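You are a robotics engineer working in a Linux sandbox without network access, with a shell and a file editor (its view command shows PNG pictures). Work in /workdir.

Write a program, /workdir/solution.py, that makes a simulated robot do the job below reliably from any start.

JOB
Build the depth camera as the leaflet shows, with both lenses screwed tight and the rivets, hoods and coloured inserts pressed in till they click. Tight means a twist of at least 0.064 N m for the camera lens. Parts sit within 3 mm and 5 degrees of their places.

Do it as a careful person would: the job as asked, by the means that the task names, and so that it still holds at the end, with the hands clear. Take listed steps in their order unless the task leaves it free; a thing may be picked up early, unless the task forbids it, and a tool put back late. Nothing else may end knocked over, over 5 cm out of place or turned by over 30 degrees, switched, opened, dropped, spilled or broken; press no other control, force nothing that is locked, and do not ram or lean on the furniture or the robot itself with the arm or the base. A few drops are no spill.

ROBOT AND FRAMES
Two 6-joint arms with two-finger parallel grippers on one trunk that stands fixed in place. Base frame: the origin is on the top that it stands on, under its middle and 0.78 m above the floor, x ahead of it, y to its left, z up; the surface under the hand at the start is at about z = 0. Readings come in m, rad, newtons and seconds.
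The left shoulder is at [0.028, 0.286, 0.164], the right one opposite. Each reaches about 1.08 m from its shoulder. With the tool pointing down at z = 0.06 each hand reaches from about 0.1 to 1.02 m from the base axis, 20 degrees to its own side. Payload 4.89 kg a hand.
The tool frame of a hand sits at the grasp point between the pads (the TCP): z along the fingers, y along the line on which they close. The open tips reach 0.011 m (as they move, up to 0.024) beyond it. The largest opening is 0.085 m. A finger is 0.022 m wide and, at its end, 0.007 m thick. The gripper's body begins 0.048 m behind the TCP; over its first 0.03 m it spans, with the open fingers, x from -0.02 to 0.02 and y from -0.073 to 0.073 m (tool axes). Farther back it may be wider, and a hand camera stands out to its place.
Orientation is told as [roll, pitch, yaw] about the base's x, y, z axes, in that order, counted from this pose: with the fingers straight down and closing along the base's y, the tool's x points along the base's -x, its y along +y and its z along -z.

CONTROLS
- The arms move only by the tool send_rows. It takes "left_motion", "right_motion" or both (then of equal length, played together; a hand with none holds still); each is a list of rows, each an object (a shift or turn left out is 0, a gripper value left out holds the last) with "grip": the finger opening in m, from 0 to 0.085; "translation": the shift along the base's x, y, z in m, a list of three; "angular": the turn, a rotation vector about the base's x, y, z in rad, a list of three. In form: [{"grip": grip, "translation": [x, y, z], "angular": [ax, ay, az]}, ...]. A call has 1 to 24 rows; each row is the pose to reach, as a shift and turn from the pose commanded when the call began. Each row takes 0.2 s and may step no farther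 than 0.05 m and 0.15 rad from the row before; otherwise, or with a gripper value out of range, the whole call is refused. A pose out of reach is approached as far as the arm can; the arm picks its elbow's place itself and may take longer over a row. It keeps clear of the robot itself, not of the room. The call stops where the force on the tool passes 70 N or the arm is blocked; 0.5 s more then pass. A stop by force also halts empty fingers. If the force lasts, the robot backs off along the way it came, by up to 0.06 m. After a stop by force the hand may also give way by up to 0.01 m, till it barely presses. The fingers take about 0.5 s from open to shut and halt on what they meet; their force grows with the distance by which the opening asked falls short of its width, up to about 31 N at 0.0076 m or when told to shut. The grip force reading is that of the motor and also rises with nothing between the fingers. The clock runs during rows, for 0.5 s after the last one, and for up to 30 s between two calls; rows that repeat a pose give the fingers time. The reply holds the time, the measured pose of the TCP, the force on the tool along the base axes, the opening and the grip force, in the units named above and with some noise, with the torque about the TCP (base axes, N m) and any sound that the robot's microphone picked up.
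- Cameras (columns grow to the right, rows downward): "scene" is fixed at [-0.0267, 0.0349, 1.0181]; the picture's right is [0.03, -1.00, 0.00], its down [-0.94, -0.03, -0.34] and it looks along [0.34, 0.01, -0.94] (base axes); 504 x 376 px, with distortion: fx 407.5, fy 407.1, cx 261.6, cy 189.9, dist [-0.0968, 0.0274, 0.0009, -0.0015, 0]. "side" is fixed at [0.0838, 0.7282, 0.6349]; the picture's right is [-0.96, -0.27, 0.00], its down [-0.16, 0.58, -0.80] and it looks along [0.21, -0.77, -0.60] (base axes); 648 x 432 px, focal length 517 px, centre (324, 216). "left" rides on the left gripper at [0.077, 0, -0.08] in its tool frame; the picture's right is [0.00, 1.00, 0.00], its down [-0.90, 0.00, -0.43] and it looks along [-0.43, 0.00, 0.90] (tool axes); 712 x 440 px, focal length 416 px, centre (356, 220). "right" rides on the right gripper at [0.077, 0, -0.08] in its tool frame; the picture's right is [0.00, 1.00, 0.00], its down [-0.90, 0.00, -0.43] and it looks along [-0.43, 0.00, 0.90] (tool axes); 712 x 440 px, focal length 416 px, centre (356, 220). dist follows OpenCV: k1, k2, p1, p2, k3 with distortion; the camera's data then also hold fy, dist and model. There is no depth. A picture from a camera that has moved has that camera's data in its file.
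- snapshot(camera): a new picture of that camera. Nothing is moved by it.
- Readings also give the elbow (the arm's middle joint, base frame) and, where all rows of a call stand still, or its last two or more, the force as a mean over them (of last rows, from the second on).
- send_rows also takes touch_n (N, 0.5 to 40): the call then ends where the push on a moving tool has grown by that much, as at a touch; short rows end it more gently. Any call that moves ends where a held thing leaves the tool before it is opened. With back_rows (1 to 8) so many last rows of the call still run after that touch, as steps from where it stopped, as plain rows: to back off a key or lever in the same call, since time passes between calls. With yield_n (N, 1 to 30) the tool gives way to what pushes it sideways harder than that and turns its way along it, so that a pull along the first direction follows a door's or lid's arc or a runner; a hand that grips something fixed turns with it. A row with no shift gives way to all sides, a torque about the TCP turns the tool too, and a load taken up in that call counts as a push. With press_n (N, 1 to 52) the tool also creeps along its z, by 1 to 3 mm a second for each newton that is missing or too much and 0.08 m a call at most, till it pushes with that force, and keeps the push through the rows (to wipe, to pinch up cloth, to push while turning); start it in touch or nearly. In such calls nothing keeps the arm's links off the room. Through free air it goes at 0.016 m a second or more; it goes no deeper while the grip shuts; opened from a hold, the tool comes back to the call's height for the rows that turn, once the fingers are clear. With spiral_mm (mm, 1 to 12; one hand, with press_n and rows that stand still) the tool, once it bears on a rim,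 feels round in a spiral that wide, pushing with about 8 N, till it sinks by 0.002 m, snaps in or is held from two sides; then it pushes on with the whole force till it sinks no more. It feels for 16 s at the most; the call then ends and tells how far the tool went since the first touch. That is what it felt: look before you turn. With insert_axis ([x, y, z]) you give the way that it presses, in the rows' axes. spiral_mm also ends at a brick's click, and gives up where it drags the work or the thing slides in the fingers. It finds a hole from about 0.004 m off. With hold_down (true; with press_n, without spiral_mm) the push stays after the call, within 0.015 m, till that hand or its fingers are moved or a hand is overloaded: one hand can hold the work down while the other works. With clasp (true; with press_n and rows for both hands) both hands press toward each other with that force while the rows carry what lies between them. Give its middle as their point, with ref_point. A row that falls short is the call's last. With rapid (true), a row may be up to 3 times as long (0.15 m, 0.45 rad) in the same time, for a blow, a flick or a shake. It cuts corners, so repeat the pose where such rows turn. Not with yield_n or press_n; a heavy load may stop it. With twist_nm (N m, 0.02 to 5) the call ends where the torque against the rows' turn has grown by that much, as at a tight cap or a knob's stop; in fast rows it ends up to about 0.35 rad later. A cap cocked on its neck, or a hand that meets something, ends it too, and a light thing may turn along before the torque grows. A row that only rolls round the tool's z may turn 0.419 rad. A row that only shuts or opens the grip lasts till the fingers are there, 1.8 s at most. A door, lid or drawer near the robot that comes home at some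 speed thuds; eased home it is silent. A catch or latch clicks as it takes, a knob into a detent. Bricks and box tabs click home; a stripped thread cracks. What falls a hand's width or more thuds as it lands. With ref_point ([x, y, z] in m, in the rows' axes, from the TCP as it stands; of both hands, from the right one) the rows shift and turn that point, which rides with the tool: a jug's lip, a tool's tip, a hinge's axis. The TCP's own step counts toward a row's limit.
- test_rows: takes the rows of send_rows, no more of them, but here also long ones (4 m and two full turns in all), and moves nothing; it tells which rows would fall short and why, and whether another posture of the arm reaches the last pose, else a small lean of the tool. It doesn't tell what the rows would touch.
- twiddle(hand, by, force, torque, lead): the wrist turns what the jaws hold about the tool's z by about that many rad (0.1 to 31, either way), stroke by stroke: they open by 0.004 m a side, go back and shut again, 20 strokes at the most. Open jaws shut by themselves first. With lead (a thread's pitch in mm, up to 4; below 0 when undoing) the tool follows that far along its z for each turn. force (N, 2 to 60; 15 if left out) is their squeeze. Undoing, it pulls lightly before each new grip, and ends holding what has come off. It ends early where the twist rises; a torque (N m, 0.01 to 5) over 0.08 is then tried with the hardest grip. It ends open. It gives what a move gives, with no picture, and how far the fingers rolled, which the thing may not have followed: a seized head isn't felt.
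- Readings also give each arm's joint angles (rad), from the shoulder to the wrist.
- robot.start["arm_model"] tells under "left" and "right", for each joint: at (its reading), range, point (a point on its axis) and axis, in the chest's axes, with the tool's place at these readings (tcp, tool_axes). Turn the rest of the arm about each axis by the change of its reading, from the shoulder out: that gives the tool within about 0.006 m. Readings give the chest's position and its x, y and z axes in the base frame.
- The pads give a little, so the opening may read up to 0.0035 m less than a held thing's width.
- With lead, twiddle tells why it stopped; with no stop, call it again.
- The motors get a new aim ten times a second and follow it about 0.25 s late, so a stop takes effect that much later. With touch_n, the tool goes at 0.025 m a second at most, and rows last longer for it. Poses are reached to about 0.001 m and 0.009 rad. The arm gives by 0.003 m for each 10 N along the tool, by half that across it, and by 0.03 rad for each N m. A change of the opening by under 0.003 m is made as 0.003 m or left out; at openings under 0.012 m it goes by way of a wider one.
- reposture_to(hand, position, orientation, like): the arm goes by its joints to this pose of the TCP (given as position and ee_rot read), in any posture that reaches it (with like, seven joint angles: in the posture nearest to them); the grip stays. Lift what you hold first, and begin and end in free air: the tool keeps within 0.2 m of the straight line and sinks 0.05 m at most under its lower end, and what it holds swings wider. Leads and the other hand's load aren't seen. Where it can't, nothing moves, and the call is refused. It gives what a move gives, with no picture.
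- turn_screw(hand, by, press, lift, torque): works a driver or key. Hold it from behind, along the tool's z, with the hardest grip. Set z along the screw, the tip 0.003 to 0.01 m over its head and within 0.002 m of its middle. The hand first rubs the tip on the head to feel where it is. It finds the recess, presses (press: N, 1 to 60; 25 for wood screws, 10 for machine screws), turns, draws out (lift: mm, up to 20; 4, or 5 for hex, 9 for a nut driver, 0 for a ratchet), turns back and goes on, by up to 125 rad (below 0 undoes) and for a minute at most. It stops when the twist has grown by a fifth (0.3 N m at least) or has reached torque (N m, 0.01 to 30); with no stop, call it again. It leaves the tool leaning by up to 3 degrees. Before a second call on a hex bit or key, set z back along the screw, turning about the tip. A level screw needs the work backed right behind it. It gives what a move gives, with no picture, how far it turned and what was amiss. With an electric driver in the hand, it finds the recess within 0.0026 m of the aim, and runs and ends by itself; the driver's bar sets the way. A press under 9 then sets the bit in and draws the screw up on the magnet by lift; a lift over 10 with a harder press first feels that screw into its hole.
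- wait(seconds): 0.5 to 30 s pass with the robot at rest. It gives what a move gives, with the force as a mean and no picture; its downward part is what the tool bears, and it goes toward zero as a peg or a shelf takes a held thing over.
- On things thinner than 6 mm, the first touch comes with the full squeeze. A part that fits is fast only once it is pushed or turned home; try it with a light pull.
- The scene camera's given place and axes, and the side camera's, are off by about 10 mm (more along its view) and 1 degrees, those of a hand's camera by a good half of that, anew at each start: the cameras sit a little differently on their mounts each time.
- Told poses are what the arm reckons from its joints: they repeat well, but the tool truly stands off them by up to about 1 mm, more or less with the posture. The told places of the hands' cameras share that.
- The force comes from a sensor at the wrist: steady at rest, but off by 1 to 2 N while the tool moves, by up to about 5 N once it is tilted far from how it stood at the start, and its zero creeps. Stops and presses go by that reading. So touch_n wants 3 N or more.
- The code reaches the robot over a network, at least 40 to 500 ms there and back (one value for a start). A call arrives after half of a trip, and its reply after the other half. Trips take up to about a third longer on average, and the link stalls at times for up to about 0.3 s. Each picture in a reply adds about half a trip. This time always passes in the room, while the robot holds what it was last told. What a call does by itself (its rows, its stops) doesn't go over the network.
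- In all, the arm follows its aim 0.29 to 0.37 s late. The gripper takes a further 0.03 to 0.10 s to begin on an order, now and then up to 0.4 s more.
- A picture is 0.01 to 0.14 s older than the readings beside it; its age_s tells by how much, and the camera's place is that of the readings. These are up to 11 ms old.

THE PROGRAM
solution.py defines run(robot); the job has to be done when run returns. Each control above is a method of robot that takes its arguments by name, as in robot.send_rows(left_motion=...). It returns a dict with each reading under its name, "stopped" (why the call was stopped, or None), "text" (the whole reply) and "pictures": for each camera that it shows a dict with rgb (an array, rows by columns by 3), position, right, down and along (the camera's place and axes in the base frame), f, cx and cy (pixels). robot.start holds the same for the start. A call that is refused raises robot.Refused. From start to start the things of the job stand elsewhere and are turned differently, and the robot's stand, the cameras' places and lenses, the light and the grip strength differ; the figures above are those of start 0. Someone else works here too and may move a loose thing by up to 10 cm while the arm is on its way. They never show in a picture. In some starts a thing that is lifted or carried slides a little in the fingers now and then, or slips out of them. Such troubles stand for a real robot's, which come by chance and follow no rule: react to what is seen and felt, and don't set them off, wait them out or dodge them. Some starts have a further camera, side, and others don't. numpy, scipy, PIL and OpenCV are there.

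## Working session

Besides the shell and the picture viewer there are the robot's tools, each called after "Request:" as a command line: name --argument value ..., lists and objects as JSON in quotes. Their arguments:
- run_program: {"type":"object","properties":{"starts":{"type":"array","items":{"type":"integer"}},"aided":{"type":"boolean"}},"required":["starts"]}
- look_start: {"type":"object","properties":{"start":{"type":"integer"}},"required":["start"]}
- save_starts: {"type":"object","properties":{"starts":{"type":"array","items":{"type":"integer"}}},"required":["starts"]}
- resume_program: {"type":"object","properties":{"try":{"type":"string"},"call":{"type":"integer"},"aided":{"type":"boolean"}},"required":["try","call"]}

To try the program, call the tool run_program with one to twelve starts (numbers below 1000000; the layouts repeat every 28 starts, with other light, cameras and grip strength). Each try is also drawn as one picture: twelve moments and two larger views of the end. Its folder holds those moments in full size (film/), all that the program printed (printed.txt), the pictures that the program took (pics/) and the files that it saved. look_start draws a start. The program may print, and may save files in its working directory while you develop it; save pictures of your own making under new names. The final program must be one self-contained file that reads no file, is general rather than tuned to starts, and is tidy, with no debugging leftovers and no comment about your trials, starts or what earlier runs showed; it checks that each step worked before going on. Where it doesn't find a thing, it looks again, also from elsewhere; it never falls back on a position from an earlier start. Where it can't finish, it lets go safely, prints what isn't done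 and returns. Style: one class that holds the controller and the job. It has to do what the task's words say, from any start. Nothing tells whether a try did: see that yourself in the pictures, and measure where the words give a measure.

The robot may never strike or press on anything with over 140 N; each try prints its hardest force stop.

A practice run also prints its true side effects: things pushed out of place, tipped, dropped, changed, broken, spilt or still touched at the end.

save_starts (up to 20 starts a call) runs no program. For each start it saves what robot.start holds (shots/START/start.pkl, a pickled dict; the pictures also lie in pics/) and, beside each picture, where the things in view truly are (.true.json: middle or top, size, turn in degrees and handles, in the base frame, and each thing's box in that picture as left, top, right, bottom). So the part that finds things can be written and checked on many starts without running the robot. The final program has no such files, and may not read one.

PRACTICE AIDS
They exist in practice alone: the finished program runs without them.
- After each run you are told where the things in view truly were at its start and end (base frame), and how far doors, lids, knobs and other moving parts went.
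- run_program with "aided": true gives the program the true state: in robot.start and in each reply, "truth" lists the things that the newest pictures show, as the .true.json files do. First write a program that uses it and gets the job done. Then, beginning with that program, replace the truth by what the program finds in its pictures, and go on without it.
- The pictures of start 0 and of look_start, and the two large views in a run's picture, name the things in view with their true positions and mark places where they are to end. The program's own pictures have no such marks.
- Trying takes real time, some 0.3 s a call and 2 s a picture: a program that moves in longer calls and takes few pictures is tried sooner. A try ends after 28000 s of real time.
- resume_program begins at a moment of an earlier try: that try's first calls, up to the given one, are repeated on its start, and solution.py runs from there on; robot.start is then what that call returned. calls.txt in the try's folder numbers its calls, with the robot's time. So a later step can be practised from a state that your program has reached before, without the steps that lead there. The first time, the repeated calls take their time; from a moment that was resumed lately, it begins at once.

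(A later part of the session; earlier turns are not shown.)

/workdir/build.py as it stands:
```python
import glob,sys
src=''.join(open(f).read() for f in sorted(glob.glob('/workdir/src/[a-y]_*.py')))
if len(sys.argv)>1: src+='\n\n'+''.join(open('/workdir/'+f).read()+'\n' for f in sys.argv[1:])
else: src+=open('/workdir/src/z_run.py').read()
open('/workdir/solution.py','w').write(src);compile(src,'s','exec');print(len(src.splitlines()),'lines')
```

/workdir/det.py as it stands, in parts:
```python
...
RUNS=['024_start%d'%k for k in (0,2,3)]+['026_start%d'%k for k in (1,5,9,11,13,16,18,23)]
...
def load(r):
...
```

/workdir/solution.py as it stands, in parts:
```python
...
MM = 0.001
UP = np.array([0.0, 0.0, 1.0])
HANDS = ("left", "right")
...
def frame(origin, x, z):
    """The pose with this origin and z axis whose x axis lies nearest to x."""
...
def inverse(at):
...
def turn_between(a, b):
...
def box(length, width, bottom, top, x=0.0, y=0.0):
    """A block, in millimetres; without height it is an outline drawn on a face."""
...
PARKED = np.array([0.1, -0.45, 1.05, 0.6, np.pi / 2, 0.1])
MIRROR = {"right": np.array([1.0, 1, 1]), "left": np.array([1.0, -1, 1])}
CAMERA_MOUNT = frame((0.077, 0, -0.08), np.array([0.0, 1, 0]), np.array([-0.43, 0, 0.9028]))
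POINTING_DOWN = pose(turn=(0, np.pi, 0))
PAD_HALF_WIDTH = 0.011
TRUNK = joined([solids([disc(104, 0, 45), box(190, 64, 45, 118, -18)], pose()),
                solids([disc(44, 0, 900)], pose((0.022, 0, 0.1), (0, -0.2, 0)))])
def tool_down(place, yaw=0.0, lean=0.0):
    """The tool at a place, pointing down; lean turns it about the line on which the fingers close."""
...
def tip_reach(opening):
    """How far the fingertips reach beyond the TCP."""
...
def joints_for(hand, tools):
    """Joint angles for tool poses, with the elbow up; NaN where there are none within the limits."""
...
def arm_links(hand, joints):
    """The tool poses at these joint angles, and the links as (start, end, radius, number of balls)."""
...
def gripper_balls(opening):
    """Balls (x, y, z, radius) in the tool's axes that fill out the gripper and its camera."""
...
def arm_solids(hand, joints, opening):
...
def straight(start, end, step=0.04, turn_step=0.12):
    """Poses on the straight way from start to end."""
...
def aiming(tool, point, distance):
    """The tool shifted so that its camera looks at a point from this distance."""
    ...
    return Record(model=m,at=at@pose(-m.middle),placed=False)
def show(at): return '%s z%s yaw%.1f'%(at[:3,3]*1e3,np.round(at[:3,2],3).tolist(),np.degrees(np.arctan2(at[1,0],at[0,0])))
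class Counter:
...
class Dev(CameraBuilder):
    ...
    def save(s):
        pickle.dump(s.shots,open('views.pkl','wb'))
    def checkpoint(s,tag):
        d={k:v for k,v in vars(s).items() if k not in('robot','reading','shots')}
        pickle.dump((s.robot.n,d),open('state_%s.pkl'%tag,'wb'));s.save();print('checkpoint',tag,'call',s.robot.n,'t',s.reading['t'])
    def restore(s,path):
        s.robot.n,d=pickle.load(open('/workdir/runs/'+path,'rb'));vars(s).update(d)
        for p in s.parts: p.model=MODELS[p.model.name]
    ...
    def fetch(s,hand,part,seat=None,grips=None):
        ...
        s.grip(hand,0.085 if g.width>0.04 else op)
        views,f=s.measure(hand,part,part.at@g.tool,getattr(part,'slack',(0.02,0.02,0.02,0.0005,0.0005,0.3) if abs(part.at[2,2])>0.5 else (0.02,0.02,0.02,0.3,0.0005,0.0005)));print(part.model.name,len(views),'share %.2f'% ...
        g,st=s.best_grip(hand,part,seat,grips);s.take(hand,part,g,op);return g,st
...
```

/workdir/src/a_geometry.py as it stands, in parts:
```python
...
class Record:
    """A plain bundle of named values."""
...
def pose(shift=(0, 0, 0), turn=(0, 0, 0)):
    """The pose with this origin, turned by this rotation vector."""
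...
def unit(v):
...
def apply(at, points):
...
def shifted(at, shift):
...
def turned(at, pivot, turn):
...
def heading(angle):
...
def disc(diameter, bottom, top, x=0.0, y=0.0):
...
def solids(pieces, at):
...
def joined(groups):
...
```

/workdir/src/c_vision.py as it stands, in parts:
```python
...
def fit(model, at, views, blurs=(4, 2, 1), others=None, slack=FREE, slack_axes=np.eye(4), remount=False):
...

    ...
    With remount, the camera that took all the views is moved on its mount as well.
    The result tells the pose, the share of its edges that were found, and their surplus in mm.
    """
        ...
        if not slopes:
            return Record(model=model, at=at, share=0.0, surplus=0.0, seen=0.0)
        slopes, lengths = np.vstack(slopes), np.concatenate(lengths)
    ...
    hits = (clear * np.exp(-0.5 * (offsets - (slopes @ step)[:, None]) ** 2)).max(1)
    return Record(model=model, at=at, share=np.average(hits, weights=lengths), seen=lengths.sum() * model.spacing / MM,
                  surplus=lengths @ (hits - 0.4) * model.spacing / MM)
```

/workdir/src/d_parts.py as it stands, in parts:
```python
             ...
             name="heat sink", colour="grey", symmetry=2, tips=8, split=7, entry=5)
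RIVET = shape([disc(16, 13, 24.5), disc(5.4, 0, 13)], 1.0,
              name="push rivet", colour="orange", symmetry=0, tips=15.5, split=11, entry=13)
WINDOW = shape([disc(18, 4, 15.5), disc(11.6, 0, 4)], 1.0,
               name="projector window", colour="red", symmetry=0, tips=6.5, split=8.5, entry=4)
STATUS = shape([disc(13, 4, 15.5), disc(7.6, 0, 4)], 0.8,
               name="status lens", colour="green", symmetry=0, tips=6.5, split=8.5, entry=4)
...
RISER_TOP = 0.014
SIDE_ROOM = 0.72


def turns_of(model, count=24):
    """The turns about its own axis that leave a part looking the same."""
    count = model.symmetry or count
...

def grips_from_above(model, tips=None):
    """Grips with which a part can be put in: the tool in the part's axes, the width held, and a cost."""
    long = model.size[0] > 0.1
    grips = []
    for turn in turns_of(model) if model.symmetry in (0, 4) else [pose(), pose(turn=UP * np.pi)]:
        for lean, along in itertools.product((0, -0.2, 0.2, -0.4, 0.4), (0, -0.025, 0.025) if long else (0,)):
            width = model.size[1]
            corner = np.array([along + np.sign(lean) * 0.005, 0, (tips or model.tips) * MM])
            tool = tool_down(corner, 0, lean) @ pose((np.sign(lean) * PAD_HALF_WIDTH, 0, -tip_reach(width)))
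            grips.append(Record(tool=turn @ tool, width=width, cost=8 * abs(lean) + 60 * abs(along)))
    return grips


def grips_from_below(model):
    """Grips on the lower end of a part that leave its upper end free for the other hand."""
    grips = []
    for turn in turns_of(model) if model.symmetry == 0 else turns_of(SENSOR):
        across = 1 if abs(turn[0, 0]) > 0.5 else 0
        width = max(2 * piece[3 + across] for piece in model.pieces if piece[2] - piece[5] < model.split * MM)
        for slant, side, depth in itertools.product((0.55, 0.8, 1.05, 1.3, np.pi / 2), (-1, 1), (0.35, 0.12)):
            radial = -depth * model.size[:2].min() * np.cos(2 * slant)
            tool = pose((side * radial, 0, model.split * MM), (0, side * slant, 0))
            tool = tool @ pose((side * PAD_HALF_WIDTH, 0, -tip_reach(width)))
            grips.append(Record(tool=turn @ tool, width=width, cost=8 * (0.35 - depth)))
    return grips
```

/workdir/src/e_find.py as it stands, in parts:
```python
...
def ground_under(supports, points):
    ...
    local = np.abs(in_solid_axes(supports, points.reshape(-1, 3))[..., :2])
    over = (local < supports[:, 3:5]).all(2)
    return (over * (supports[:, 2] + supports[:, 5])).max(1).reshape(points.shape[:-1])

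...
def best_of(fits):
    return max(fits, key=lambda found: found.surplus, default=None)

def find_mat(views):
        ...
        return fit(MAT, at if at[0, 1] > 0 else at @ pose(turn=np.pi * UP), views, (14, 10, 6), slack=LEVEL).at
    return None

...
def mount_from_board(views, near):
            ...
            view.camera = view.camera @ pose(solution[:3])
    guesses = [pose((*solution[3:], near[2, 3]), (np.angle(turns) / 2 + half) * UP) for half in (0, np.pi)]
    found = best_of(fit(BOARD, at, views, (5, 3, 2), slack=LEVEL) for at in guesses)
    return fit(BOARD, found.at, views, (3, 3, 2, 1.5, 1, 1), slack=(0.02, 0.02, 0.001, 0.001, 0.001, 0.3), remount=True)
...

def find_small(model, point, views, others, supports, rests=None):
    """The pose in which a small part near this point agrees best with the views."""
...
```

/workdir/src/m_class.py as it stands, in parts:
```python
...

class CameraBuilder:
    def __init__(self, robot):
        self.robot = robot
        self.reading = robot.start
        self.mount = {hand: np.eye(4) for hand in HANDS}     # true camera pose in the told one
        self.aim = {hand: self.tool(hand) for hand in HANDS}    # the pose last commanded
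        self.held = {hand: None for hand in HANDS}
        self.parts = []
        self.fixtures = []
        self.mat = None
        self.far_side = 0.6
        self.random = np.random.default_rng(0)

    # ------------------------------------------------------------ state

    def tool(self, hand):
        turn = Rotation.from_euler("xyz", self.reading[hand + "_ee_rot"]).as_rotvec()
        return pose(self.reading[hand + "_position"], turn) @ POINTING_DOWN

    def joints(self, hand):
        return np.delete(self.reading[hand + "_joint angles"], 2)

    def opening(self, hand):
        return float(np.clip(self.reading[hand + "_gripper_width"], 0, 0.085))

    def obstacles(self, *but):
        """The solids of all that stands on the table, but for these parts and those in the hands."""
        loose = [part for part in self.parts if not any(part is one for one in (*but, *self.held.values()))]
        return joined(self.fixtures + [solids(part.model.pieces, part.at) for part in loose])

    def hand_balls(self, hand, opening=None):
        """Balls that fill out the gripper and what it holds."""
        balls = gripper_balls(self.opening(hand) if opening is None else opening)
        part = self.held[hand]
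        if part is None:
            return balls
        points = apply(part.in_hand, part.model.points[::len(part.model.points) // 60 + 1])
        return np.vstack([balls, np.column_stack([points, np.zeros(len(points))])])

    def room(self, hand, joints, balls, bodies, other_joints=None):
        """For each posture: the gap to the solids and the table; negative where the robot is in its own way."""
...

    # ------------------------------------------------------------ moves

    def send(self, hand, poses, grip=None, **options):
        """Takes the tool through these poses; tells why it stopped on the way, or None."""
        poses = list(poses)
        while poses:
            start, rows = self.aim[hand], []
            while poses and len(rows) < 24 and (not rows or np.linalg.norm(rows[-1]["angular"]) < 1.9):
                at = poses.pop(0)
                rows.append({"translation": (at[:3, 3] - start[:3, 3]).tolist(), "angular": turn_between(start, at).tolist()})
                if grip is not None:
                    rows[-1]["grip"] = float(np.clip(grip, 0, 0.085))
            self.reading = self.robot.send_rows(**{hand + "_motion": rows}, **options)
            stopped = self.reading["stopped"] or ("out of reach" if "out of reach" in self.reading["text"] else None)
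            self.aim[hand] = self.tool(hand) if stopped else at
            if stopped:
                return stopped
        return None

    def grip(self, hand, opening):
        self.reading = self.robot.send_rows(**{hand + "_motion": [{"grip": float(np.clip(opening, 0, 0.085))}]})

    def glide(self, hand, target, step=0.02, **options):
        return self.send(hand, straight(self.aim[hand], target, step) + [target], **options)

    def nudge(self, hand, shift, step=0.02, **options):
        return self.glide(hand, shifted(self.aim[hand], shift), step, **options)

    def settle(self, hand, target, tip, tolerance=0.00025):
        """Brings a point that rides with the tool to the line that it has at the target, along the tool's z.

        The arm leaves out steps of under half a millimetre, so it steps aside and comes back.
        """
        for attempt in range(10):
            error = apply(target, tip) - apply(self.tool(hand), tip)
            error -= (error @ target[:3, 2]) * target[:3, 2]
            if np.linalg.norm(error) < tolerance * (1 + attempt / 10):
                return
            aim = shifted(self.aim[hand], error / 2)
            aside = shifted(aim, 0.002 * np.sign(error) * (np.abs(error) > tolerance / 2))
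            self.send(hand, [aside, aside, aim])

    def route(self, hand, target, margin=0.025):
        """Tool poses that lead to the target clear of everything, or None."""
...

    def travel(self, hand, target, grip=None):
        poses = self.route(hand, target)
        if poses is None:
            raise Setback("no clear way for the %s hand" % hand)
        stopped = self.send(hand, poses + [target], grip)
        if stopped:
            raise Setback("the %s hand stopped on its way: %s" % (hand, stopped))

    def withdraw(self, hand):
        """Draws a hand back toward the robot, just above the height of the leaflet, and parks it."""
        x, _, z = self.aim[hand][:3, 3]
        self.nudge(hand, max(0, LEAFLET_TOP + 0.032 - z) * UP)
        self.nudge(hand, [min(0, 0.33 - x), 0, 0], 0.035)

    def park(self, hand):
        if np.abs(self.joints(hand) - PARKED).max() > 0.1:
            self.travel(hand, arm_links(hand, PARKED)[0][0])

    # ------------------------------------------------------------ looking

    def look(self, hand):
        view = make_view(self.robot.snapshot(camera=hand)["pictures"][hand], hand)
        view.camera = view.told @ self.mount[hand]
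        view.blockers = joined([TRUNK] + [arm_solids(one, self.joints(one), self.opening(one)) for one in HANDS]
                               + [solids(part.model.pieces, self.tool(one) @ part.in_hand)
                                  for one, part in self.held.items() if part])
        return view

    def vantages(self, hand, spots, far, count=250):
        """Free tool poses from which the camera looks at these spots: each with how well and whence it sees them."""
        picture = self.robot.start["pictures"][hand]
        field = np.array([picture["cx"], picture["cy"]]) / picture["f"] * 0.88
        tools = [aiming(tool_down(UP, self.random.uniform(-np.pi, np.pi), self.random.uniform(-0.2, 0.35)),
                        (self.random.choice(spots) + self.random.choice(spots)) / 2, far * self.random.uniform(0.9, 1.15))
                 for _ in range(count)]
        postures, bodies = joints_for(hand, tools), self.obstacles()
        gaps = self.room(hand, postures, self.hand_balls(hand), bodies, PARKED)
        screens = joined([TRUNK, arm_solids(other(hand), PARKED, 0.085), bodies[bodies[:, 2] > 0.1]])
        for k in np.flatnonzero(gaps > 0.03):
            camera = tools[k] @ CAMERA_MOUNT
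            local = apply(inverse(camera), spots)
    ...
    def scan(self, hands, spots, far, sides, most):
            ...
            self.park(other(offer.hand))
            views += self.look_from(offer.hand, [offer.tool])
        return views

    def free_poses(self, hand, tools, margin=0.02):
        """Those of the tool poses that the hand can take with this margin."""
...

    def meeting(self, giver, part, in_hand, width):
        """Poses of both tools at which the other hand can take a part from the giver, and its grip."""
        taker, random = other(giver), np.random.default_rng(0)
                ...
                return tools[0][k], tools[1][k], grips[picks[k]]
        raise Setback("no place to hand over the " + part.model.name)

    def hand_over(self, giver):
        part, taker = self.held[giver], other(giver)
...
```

View /workdir/view/a.png

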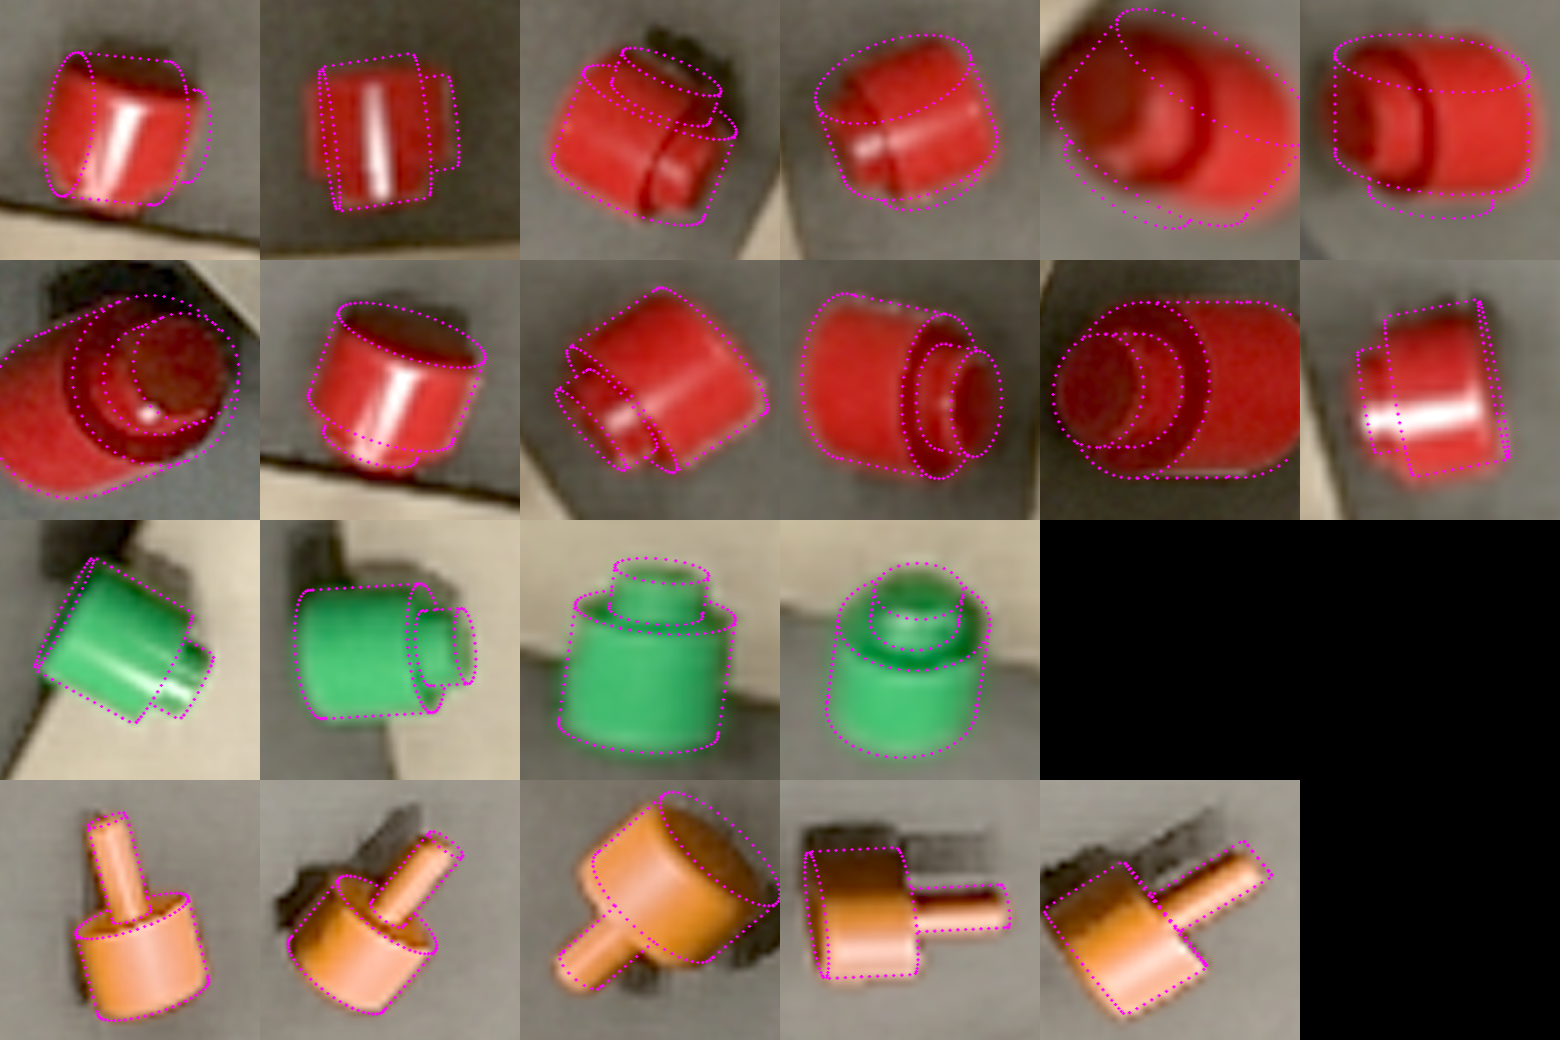

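```bash
cd /workdir && python - <<'E'
p='src/c_vision.py';s=open(p).read()
a=s.index("    return Record(model=model, at=at, share=np.average")
s=s[:a]+'''    share, seen = np.average(hits, weights=lengths), lengths.sum() * model.spacing / MM
    return Record(model=model, at=at, share=share, merit=(share - 0.35) * np.sqrt(seen))
'''
s=s.replace("share=0.0, surplus=0.0, seen=0.0)","share=0.0, merit=0.0)").replace("the share of its edges that were found, and their surplus in mm.","the share of its edges that were found, and a merit that grows with their length.")
open(p,'w').write(s)
p='src/d_parts.py';s=open(p).read()
s=s.replace("disc(16, 13, 24.5), disc(5.4, 0, 13)","disc(15.7, 13, 24.3), disc(4.8, 0, 13)").replace("disc(18, 4, 15.5), disc(11.6, 0, 4)","disc(17.5, 4, 15.3), disc(11.4, 0, 4)").replace("disc(13, 4, 15.5), disc(7.6, 0, 4)","disc(12.6, 4, 15.3), disc(7.2, 0, 4)")
open(p,'w').write(s)
p='src/e_find.py';s=open(p).read()
s=s.replace("return max(fits, key=lambda found: found.surplus, default=None)","return max(filter(None, fits), key=lambda found: found.merit, default=None)")
a=s.index('def find_small');
s=s[:a]+'''def find_small(model, point, views, others, supports, toppled=True):
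    """The pose in which a small part near this point agrees best with the views.

    Without toppled, a square part is taken to stand on its foot.
    """
    views = nearest_views(views, point, 6)
    shifts = grid_on(pose(), 8 * model.spacing, 8 * model.spacing, model.spacing).reshape(-1, 3)
    ring = np.array([heading(angle) for angle in np.arange(16) * np.pi / 8])
    downhill = -(ground_under(supports, point + 0.022 * ring) @ ring)
    rests = rests_of(model)[:None if toppled or model.symmetry == 0 else 1]
    if np.linalg.norm(downhill) > MM:
        rests.append([pose(turn=lean * np.cross(UP, unit(downhill))) @ turn for turn in rests[0] for lean in (0.25, 0.45)])
    fits = []
    for turns in rests if views else ():
        guesses = []
        for turn in turns:
            at = shifted(turn @ pose(-model.middle), point)
            at = shifted(at, drops(model, at, supports)[0])
            placed = drops(model, at, supports, shifts)
            scores = edge_scores(model, at, views[:4], placed)
            guesses.append((scores.max(), shifted(at, placed[np.argmax(scores)])))
        guesses.sort(key=lambda guess: -guess[0])
        for _, at in guesses[:1 if model.colour == "grey" else 4]:
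            found = resting_fit(model, at, views, others, supports)
            likelihood = 1 if model.symmetry == 0 or found.at[2, 2] > 0.8 else 0.6
            found.merit = min(found.merit, found.merit * likelihood * min(1, colour_share(found, views) / 0.7))
            fits.append(found)
    return best_of(fits)


def find_long(model, views, area, others, supports, height=MAT.height):
    fits = []
    for at in oblongs(views, model, area, height, 3):
        near = nearest_views(views, at[:3, 3], 7)
        fits += [resting_fit(model, at @ pose(turn=half * UP), near, others, supports, (8, 5, 3, 2, 1)) for half in (0, np.pi)]
    return best_of(fits)


def blobs(views, colour, area):
    """Places where the views agree on a small patch of this colour, the clearest first."""
    grid = grid_on(shifted(area.at, 0.013 * UP), *area.half, 0.002)
    image, count = coverage(views, colour, grid)
    image = np.float32(image * np.minimum(count, 2) / 2)
    blur, most = (4, 14) if colour == "grey" else (1.5, 3)
    image = cv2.GaussianBlur(image, (0, 0), blur) - 0.7 * cv2.GaussianBlur(image, (0, 0), 13)
    return [grid[place] for place in peaks_of(image, 11, 0.2, most)]


def find_parts(models, views, area, known, supports, toppled):
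    """Fits of as many of these parts as the views show in an area, apart from the known solids."""
    parts = []
    for colour in dict.fromkeys(model.colour for model in sorted(models, key=lambda model: (model.colour == "grey", -model.radius))):
        for model in (one for one in LONG_PARTS if one.colour == colour and one in models):
            found = find_long(model, views, area, known, supports)
            if found and found.share > 0.5:
                parts.append(found)
                known = joined([known, solids(model.pieces, found.at)])
        wanted = [model for model in models if model.colour == colour and model in SMALL_PARTS]
        fits = []
        for point in blobs([behind(view, known) for view in views], colour, area) if wanted else ():
            if sum(found.merit > 6.5 and found.model in wanted for found in fits) < len(wanted) and all(
                    np.linalg.norm(apply(found.at, found.model.middle) - point) > 0.02 for found in fits if found.merit > 4):
                fits += filter(None, [best_of(find_small(model, point, views, known, supports, toppled)
                                              for model in SMALL_PARTS if model.colour == colour)])
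        for found in sorted(fits, key=lambda found: -found.merit):
            if found.model in wanted and found.merit > 2 and distances(known, apply(found.at, [found.model.middle])).min() > 0.003:
                wanted.remove(found.model)
                parts.append(found)
                known = joined([known, solids(found.model.pieces, found.at)])
    return parts
'''
open(p,'w').write(s)
E
cat > t.py <<'E'
__name__='x';exec(open('det.py').read())
def err(f,T):
    c=apply(f.at,f.model.middle);t=min(T,key=lambda t:np.linalg.norm(c[:2]-t['centre'][:2]))
    return t,np.linalg.norm(c-t['centre'])*1e3,np.degrees(np.arccos(np.clip(f.at[2,2],-1,1)))
for r in RUNS[int(sys.argv[1])::2]:
    t0=time.time();V,P=load(r);T=things(int(r.split('start')[1]));mat=P['mat']
    leaf=solids([box(424,10,-5,308,0,5)],P['leaflet'])
    V=[behind(v,leaf) for v in V if v.extra['tag']!='over']
    area=Record(at=mat,half=(0.41,0.21));supports=solids(MAT.pieces,mat);known=[solids(BOARD.pieces+RISERS,P['board'])];out=[]
    h=best_of(fit(HOLDER,at,nearest_views(V,at[:3,3],6),(6,4,2,1),slack=LEVEL) for at in oblongs(V,HOLDER,area,0.006,6))
    known.append(solids(HOLDER.pieces,h.at));supports=joined([supports,known[-1]])
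    F=find_parts([m for m,_,_ in STEPS if m is not BOARD],V,area,joined(known),supports,False)
    for f in F:
        t,e,tilt=err(f,T);ok=t['name']==f.model.name and e<3 and abs(tilt-t['tilt'])<7
        out.append('%s %.0f%s'%(f.model.name.split()[-1][:3] if f.model is not STATUS else 'sta',f.merit,'' if ok else ' XX(%s e%.0f t%.0f/%d)'%(t['name'].split()[-1][:4],e,tilt,t['tilt'])))
    print(r,len(F),' '.join(out),'%.0fs'%(time.time()-t0),flush=True)
    pickle.dump([(f.model.name,f.at,f.flat) for f in F]+[('holder',h.at,True)],open('view/parts_%s.pkl'%r,'wb'))
E
export OMP_NUM_THREADS=1; (timeout 570 python t.py 0 > view/o0.txt 2>&1 & timeout 570 python t.py 1 > view/o1.txt 2>&1; wait); cat view/o0.txt view/o1.txt
```

```text
024_start0 14 bac 29 cov 29 riv 7 riv 7 pro 5 win 10 sta 3 sen 17 sin 16 hoo 16 hoo 14 sen 11 len 9 len 9 90s
024_start3 14 bac 26 cov 24 riv 8 riv 6 pro 8 win 6 sta 4 hoo 14 hoo 14 sin 11 sen 11 sen 11 len 10 len 9 81s
026_start5 14 bac 34 cov 27 riv 7 riv 6 pro 6 win 5 sta 4 sin 23 hoo 16 sen 11 sen 11 len 10 hoo 10 len 10 78s
026_start11 14 bac 30 cov 36 riv 8 riv 7 pro 11 win 8 sta 6 hoo 17 sin 14 hoo 13 sen 12 sen 11 len 10 len 9 89s
026_start16 14 bac 25 cov 30 riv 5 riv 4 pro 9 win 8 sta 4 sin 19 hoo 15 len 12 hoo 11 sen 11 len 9 sen 9 74s
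026_start23 14 bac 29 cov 21 riv 7 riv 5 pro 10 win 6 sta 5 hoo 15 hoo 13 sen 12 sen 9 len 9 sin 8 len 8 76s
024_start2 14 bac 29 cov 28 riv 7 riv 7 pro 10 win 9 sta 5 XX(lens e1 t0/180) hoo 16 sen 13 sen 12 hoo 12 sin 11 len 9 len 7 82s
026_start1 14 bac 28 cov 30 riv 8 riv 6 pro 9 win 7 sta 5 XX(lens e82 t92/0) sin 19 hoo 15 sen 13 hoo 13 sen 11 len 9 len 3 116s
026_start9 14 bac 28 cov 25 riv 7 riv 5 pro 11 win 8 sta 5 sin 28 hoo 14 hoo 13 sen 12 sen 10 len 9 len 5 94s
026_start13 14 bac 25 cov 18 riv 7 riv 5 pro 9 win 9 sta 5 hoo 20 hoo 17 sin 12 sen 10 sen 9 len 8 len 8 94s
026_start18 14 bac 27 cov 31 riv 9 riv 9 pro 11 win 11 sta 4 sin 27 hoo 19 hoo 15 sen 14 sen 13 len 8 len 7 73s
```

```bash
cd /workdir && cat x6.py | cut -c1-260 | head -50; grep -l twist_nm runs/*/solution.py; for r in runs/019* runs/020* runs/021* runs/022*; do echo $r; head -c 1300 $r/printed.txt; done
```

```text
def run(robot):
    b=Dev(Counter(robot))
    try:
        for h,P in (('left',[(0.25,0.35,0.55),(0.3,0.1,0.6),(0.3,0.5,0.4)]),('right',[(0.3,-0.35,0.55),(0.3,-0.1,0.45)])):
            for p in P:
                for lean in(-1.0,):
                    d=np.array([0.85,0.15,0.6])-p
                    T=tool_down(p,np.arctan2(d[1],d[0])*0.8,lean)
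                    try: b.travel(h,T);b.look(h)
                    except Setback as e: print(e)
            b.park(h)
    finally: b.save()
runs/019_start0/solution.py
runs/020_start0/solution.py
runs/021_start0/solution.py
runs/019_start0
Traceback (most recent call last):
  File "solution.py", line 968, in run
    st('start')
    ~~^^^^^^^^^
  File "solution.py", line 967, in st
    def st(tag): print(tag,'t',R()['t'],b.tool(h)[:3,3]*1e3,'roll %.2f'%b.joints(h)[5],'F',R()[h+'_force'],'M',R()[h+'_moment'],R()[h+'_gripper_width'],b.sound()[:300])
                                                                                                                                                        ~~~~~~~^^
  File "solution.py", line 904, in sound
    return s.reading['text'].split('chest axes')[1].partition('\n')[2]+s.reading['text'].split('t: ')[0]
           ~~~~~~~~~~~~~~~~~~~~~~~~~~~~~~~~~~~~~^^^
IndexError: list index out of range
runs/020_start0
start t 497.2 [336.  -82.4  95.2] roll -0.98 F [0.0, -0.3, 0.3] M [0.04, 0.04, 0.0] 0.0281  None take
roll t 498.8 [336.3 -82.3  94.9] roll 0.01 F [0.2, -0.8, 2.9] M [0.03, 0.02, 0.03] 0.0281  None t: 498.8

roll t 500.3 [336.3 -82.3  94.7] roll 1.01 F [0.8, -1.1, 3.3] M [0.02, 0.11, 0.03] 0.0281  None t: 500.3

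   truth [0.336, -0.082, 0.068] 0 [0.053, 0.083]
twiddle t 529.6 [336.2 -81.7  93.4] roll 1.00 F [0.2, -0.1, -0.3] M [0.02, 0.02, 0.01] 0.0416  None t: 529.6

   truth [0.336, -0.082, 0.067] 0 [0.052, 0.082]
   truth [0.336, -0.03, 0.027] 0 [0.006, 0.049]
twiddle t 558.5 [336.6 -80.8  93.2] roll 1.00 F [0.5, -0.3, -0.1] M [0.05, 0.07, 0.02] 0.0416  None t: 558.5

   truth [0.336, -0.081, 0.066] 0 [0.051, 0.081]
   truth [0.336, -0.03, 0.027] 0 [0.006, 0.049]
twiddle t 586.3 [337.1 -82.   92.6] roll 1.30 F [0.4, 0.1, -0.4] M [-0.01, 0.06, 0.0] 0.0416  the twist at the wrist rose to the torque asked for t: 586.3

   truth [0.337, -0.081, 0.065] 0 [0.05, 0.08]
   truth [0.349, -0.03, 0.027] 0 [0.006, 0.049]
twiddle t 598.9 [337.1 -82.1  92.8] roll 1.37 F [0.3, 0.0, -0.3] M [0.01, 0.04, 0.0] 0.0416  the twist at the wrist rose to the torque asked for t: 598.9

   truth [0.337, -0.081, 0.065] 0 [0.05, 0.08]
   truth [0.349, -0.03, 0.027] 0 [0.006, 0.049]
t: 598.9
left_positionruns/021_start0
start t 558.7 [336.6 -80.8  93.2] roll 1.00 F [0.5, 0.0, -0.2] M [0.02, 0.07, 0.01] 0.0416  
back t 561.5 [336.3 -81.3  93. ] roll -1.98 F [0.3, 0.0, 0.0] M [0.01, 0.05, 0.01] 0.0416  
grip t 563.4 [336.3 -81.5  93. ] roll -1.98 F [0.0, -0.3, 0.5] M [0.01, 0.05, -0.01] 0.0277  
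roll t 566.7 [336.7 -81.7  92.9] roll -1.19 F [-1.5, -0.4, 3.1] M [0.01, 0.07, 0.01] 0.0277  
roll t 569.7 [336.5 -81.7  92.7] roll -0.39 F [0.7, -1.3, 2.9] M [0.0, 0.08, 0.02] 0.0277  
roll t 572.6 [336.3 -81.6  92.6] roll 0.40 F [-0.3, -1.5, 5.2] M [-0.02, 0.08, 0.02] 0.0277  
roll t 575.6 [336.4 -81.3  92.5] roll 1.20 F [-1.2, -1.6, 5.5] M [-0.02, 0.04, 0.02] 0.0277  
[('cover', -90.0, 0.041), ('lens', 48.0, 0.065)]
fine t 577.7 [336.5 -81.2  92.5] roll 1.26 F [-1.1, -2.0, 5.6] M [0.02, 0.05, 0.03] 0.0277  
fine t 579.6 [336.5 -81.   92.6] roll 1.32 F [-0.9, -1.7, 5.7] M [-0.02, 0.08, 0.02] 0.0277  
fine t 581.6 [336.5 -80.9  92.6] roll 1.38 F [-0.7, -1.8, 5.6] M [0.0, 0.06, 0.02] 0.0277  
[('cover', -90.0, 0.041), ('lens', 38.0, 0.065)]
fine t 583.7 [336.5 -80.9  92.6] roll 1.44 F [-0.5, -1.8, 5.7] M [0.01, 0.1, 0.02] 0.0277  
fine t 585.7 [336.5 -80.8  92.6] roll 1.50 F [-0.4, -1.8, 5.6] M [0.01, 0.07, 0.01] 0.0277  
fine t 587.6 [336.5 -80.8  92.6] roll 1.56 F [0.0, -1.7, 5.7] M [-0.02, 0.11, 0.03] 0runs/022_start0
start t 603.7 [336.5 -80.8  92.6] roll 2.04 F [0.8, -1.0, 3.4] M [-0.05, 0.04, 0.08] 0.0277  
fine t 605.5 [336.5 -80.8  92.6] roll 2.09 F [0.1, -1.8, 5.6] M [-0.02, 0.07, 0.09] 0.0277  
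fine t 607.2 [336.6 -80.7  92.6] roll 2.15 F [-0.7, -2.4, 8.5] M [0.01, 0.06, 0.1] 0.0277  
[('cover', -90.0, 0.041), ('lens', -6.0, 0.065)]
fine t 609.1 [336.6 -80.7  92.6] roll 2.19 F [-0.5, 0.9, 8.1] M [0.03, 0.06, 0.13] 0.0277  
fine t 610.9 [336.6 -80.7  92.6] roll 2.24 F [-0.8, 1.1, 8.2] M [0.0, 0.05, 0.13] 0.0277  
[('cover', -90.0, 0.041), ('lens', -12.0, 0.065)]
fine t 612.7 [336.6 -80.7  92.6] roll 2.29 F [-0.8, -2.3, 8.5] M [-0.04, 0.04, 0.13] 0.0277  
fine t 614.5 [336.6 -80.7  92.5] roll 2.33 F [0.0, 1.1, 7.9] M [-0.03, 0.14, 0.49] 0.0281  
[('cover', -90.0, 0.041), ('lens', -15.0, 0.065)]
```

```bash
cd /workdir && cp src/m_class.py m_class_old.txt && python - <<'E'
p='src/d_parts.py';s=open(p).read()
a=s.index('def grips_from_above')
s=s[:a]+'''def grips_from_above(model, tips=None):
    """Grips with which a part can be put in: the tool in the part's axes, the width held, and a cost."""
    grips, width = [], model.size[1]
    alongs = (0, -0.012, 0.012, -0.024, 0.024, -0.036, 0.036) if model in LONG_PARTS else (0,)
    turns = turns_of(model) if model.symmetry in (0, 4) else [pose(), pose(turn=UP * np.pi)]
    for turn, lean, along in itertools.product(turns, (0, -0.2, 0.2, -0.4, 0.4), alongs):
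        corner = np.array([along + np.sign(lean) * 0.005, 0, (tips or model.tips) * MM])
        tool = tool_down(corner, 0, lean) @ pose((np.sign(lean) * PAD_HALF_WIDTH, 0, -tip_reach(width)))
        grips.append(Record(tool=turn @ tool, width=width, cost=8 * abs(lean) + 60 * abs(along)))
    return grips


def grips_from_below(model):
    """Grips on the lower end of a part that leave its upper end free for the other hand."""
    grips = []
    for turn in turns_of(model) if model.symmetry == 0 else turns_of(SENSOR):
        across = 1 if abs(turn[0, 0]) > 0.5 else 0
        width = max(2 * piece[3 + across] for piece in model.pieces if piece[2] - piece[5] < model.split * MM)
        for slant, side, depth in itertools.product((0.55, 0.8, 1.05, 1.3, np.pi / 2), (-1, 1), (0.35, 0.2)):
            radial = -depth * model.size[:2].min() * np.cos(2 * slant)
            tool = pose((side * radial, 0, model.split * MM), (0, side * slant, 0))
            tool = tool @ pose((side * PAD_HALF_WIDTH, 0, -tip_reach(width)))
            grips.append(Record(tool=turn @ tool, width=width, cost=8 * (0.35 - depth)))
    return grips


def grips_to_move(model, at):
    """Grips with which a part can be carried off as it lies at this pose."""
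    centre, size = model.pieces[0][:3], 2 * model.pieces[0][3:6]
    up = np.eye(3)[np.argmax(np.abs(at[2, :3]))]
    up *= np.sign(up @ at[2, :3])
    if model.symmetry == 0 and up[2]:
        closings = [(heading(angle), size[0], 0) for angle in np.arange(24) * np.pi / 12]
    elif model.symmetry == 0:
        up = unit(at[2, :3] * [1, 1, 0])
        closings = [(side * np.cross(up, UP), size[0], 0) for side in (-1, 1)]
        closings += [(side * UP, model.size[2], 3) for side in (-1, 1) if model is not RIVET]
    else:
        closings = [(side * axis, size @ axis, 0) for axis in np.eye(3) for side in (-1, 1) if axis @ up == 0]
    height = size[2] if up[2] else size[:2] @ np.abs(up[:2]) / np.abs(up[:2]).sum()
    grips = []
    for (closing, width, cost), lean, aside, low in itertools.product(closings, (0, -0.3, 0.3), (0, -0.007, 0.007), (0.3, 0.42)):
        middle = centre + (model.middle - centre) @ closing * closing
        corner = np.array([aside + np.sign(lean) * 0.005, 0, (low - 0.5) * height])
        tool = tool_down(corner, 0, lean) @ pose((np.sign(lean) * PAD_HALF_WIDTH, 0, -tip_reach(width)))
        if aside * lean <= 0:
            grips.append(Record(tool=frame(middle, np.cross(closing, up), up) @ tool, width=width,
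                                cost=cost + 4 * abs(lean) + 200 * abs(aside) + 8 * (low - 0.3)))
    return grips
'''
open(p,'w').write(s)

p='src/e_find.py';s=open(p).read()
s=s.replace("over = (local < supports[:, 3:5]).all(2)","over = (local < supports[:, 3:5] - 1.5 * MM).all(2)")
s=s.replace('''    guesses = [pose((*solution[3:], near[2, 3]), (np.angle(turns) / 2 + half) * UP) for half in (0, np.pi)]
''','''    guesses = [pose((*solution[3:], near[2, 3]), (np.angle(turns) / 2 + half) * UP) for half in (0, np.pi)]
''')
s=s.replace('''def find_long(model, views, area, others, supports, height=MAT.height):
    fits = []
    for at in oblongs(views, model, area, height, 3):
        near = nearest_views(views, at[:3, 3], 7)
        fits += [resting_fit(model, at @ pose(turn=half * UP), near, others, supports, (8, 5, 3, 2, 1)) for half in (0, np.pi)]
    return best_of(fits)
''','''def either_way(model, at, views, others, supports):
    """The fit of a long part near a pose, whichever way round it lies."""
    return best_of(resting_fit(model, at @ pose(turn=half * UP), views, others, supports, (8, 5, 3, 2, 1)) for half in (0, np.pi))


def find_long(model, views, area, others, supports):
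    height = ground_under(supports, area.at[None, :3, 3])[0]
    return best_of(either_way(model, at, nearest_views(views, at[:3, 3], 7), others, supports)
                   for at in oblongs(views, model, area, height, 3))
''')
open(p,'w').write(s)

p='src/c_vision.py';s=open(p).read()
s=s.replace('''WOOD = ''','''NEARLY_LEVEL = (0.02, 0.02, 0.0015, 0.0005, 0.0005, 0.3)
WOOD = ''',1)
open(p,'w').write(s)

s=open('src/m_class.py').read()
head=s[:s.index('class CameraBuilder')]
room=s[s.index('    def room('):s.index('    # ------------------------------------------------------------ moves')]
route=s[s.index('    def route('):s.index('    def travel(')]
scan=s[s.index('    def vantages('):s.index('    def free_poses(')]
meeting=s[s.index('    def meeting('):s.index('    def hand_over(')]
meeting=meeting.replace('        raise Setback("no place to hand over the " + part.model.name)','        return None').replace('take a part from the giver, and its grip.','take a part from the giver, and its grip; or None.')
new=head+'''class CameraBuilder:
    def __init__(self, robot):
        self.robot = robot
        self.reading = robot.start
        self.aim = {hand: self.tool(hand) for hand in HANDS}        # the pose last commanded
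        self.mount = {hand: np.eye(4) for hand in HANDS}            # the true camera pose in the told one
        self.cast = {hand: np.zeros(3) for hand in HANDS}           # the camera's colour cast
        self.held = {hand: None for hand in HANDS}
        self.clicks = 0
        self.parts = [Record(model=model, at=None, lost=True, flat=True, seat=None) for model, _, _ in STEPS]
        self.seats = [Record(model=model, at=pose((x * MM, 0, z * MM)), part=None, done=False) for model, x, z in STEPS]
        self.mat = None
        self.floors = joined([])                                    # fixed things on which parts may lie
        self.leaflet = joined([])
        self.keep_out = joined([])
        self.far_side = 0.6
        self.random = np.random.default_rng(0)

    # ------------------------------------------------------------ state

    def tool(self, hand):
        turn = Rotation.from_euler("xyz", self.reading[hand + "_ee_rot"]).as_rotvec()
        return pose(self.reading[hand + "_position"], turn) @ POINTING_DOWN

    def joints(self, hand):
        return np.delete(self.reading[hand + "_joint angles"], 2)

    def opening(self, hand):
        return float(np.clip(self.reading[hand + "_gripper_width"], 0, 0.085))

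    def force(self, hand):
        return np.array(self.reading[hand + "_force"])

    def standing(self):
        """The parts that are on the table or in the assembly, as far as their places are known."""
        return [part for part in self.parts if not part.lost and part not in self.held.values()]

    def things(self, *but):
        return joined([solids(part.model.pieces, part.at) for part in self.standing() if part not in but])

    def obstacles(self, *but):
        return joined([self.floors, self.leaflet, self.keep_out, self.things(*but)])

    def supports(self, model):
        """The solids on which a part of this kind may lie."""
        small = [part for part in self.parts if model in LONG_PARTS or part.model in SMALL_PARTS]
        return joined([self.floors, self.things(*small)])

    def assembly(self):
        return [part for part in self.parts if part.seat]

    def host(self, model=None):
        """The long part of the assembly that takes a part of this kind, or else the one that is uppermost."""
        long = [part for part in self.assembly() if part.model in LONG_PARTS and part.model is not model]
        return long[0] if model in LONG_PARTS else long[-1]

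    def place_of(self, seat):
        host = self.host(seat.model)
        return host.at @ inverse(host.seat.at) @ seat.at

    def move_assembly(self, host, at):
        change = at @ inverse(host.at)
        for part in self.assembly():
            part.at, part.lost = change @ part.at, False

    def hand_balls(self, hand, opening=None):
        """Balls that fill out the gripper and what it holds."""
        balls = gripper_balls(self.opening(hand) if opening is None else opening)
        part = self.held[hand]
        if part is None:
            return balls
        points = apply(part.in_hand, part.model.points[::len(part.model.points) // 60 + 1])
        return np.vstack([balls, np.column_stack([points, np.zeros(len(points))])])

'''+room+'''    # ------------------------------------------------------------ moves

    def command(self, hand, rows, **options):
        """Sends one call of rows; tells why it stopped, or None."""
        try:
            self.reading = self.robot.send_rows(**{hand + "_motion": rows}, **options)
        except self.robot.Refused as refusal:
            raise Setback("a move was refused: %s" % refusal) from refusal
        self.clicks += bool(re.search("snap|click", str(self.reading.get("heard"))))
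        stopped = self.reading["stopped"] or ("out of reach" if "out of reach" in self.reading["text"] else None)
        if stopped or "press_n" in options:
            self.aim[hand] = self.tool(hand)
        return stopped

    def send(self, hand, poses, grip=None, **options):
        """Takes the tool through these poses; tells why it stopped on the way, or None."""
        poses = list(poses)
        while poses:
            start, rows = self.aim[hand], []
            while poses and len(rows) < 24 and (not rows or np.linalg.norm(rows[-1]["angular"]) < 2.5):
                at = poses.pop(0)
                rows.append({"translation": (at[:3, 3] - start[:3, 3]).tolist(), "angular": turn_between(start, at).tolist()})
                if grip is not None:
                    rows[-1]["grip"] = float(np.clip(grip, 0, 0.085))
            stopped = self.command(hand, rows, **options)
            if stopped:
                return stopped
            if "press_n" not in options:
                self.aim[hand] = at
        return None

    def grip(self, hand, opening):
        self.command(hand, [{"grip": float(np.clip(opening, 0, 0.085))}])

    def glide(self, hand, target, step=0.02, **options):
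        return self.send(hand, straight(self.aim[hand], target, step) + [target], **options)

    def nudge(self, hand, shift, step=0.02, **options):
        return self.glide(hand, shifted(self.aim[hand], shift), step, **options)

    def back_off(self, hand, shift, step=0.012):
        """Leaves a contact. In free air the tool stands where it is commanded to, whatever pressed on it before."""
        self.nudge(hand, shift, step)
        self.aim[hand] = self.tool(hand)

    def settle(self, hand, target, tip, axis=UP, tolerance=0.00025):
        """Brings a point that rides with the tool onto the line along an axis through its place at the target.

        The arm leaves out steps of under half a millimetre, so it steps aside and comes back.
        """
        for attempt in range(8):
            error = apply(target, tip) - apply(self.tool(hand), tip)
            error -= (error @ axis) * axis
            twist = turn_between(self.tool(hand), target)
            if np.linalg.norm(error) < tolerance * (1 + attempt / 8) and np.linalg.norm(twist) < 0.004 * (1 + attempt / 4):
                return
            gain = 1 if np.linalg.norm(error) > MM else 0.5
            aim = shifted(turned(self.aim[hand], apply(self.aim[hand], tip), 0.7 * twist), gain * error)
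            aside = shifted(aim, 0.002 * np.sign(error) * (np.abs(error) > tolerance / 2))
            self.send(hand, [aside, aside, aim])

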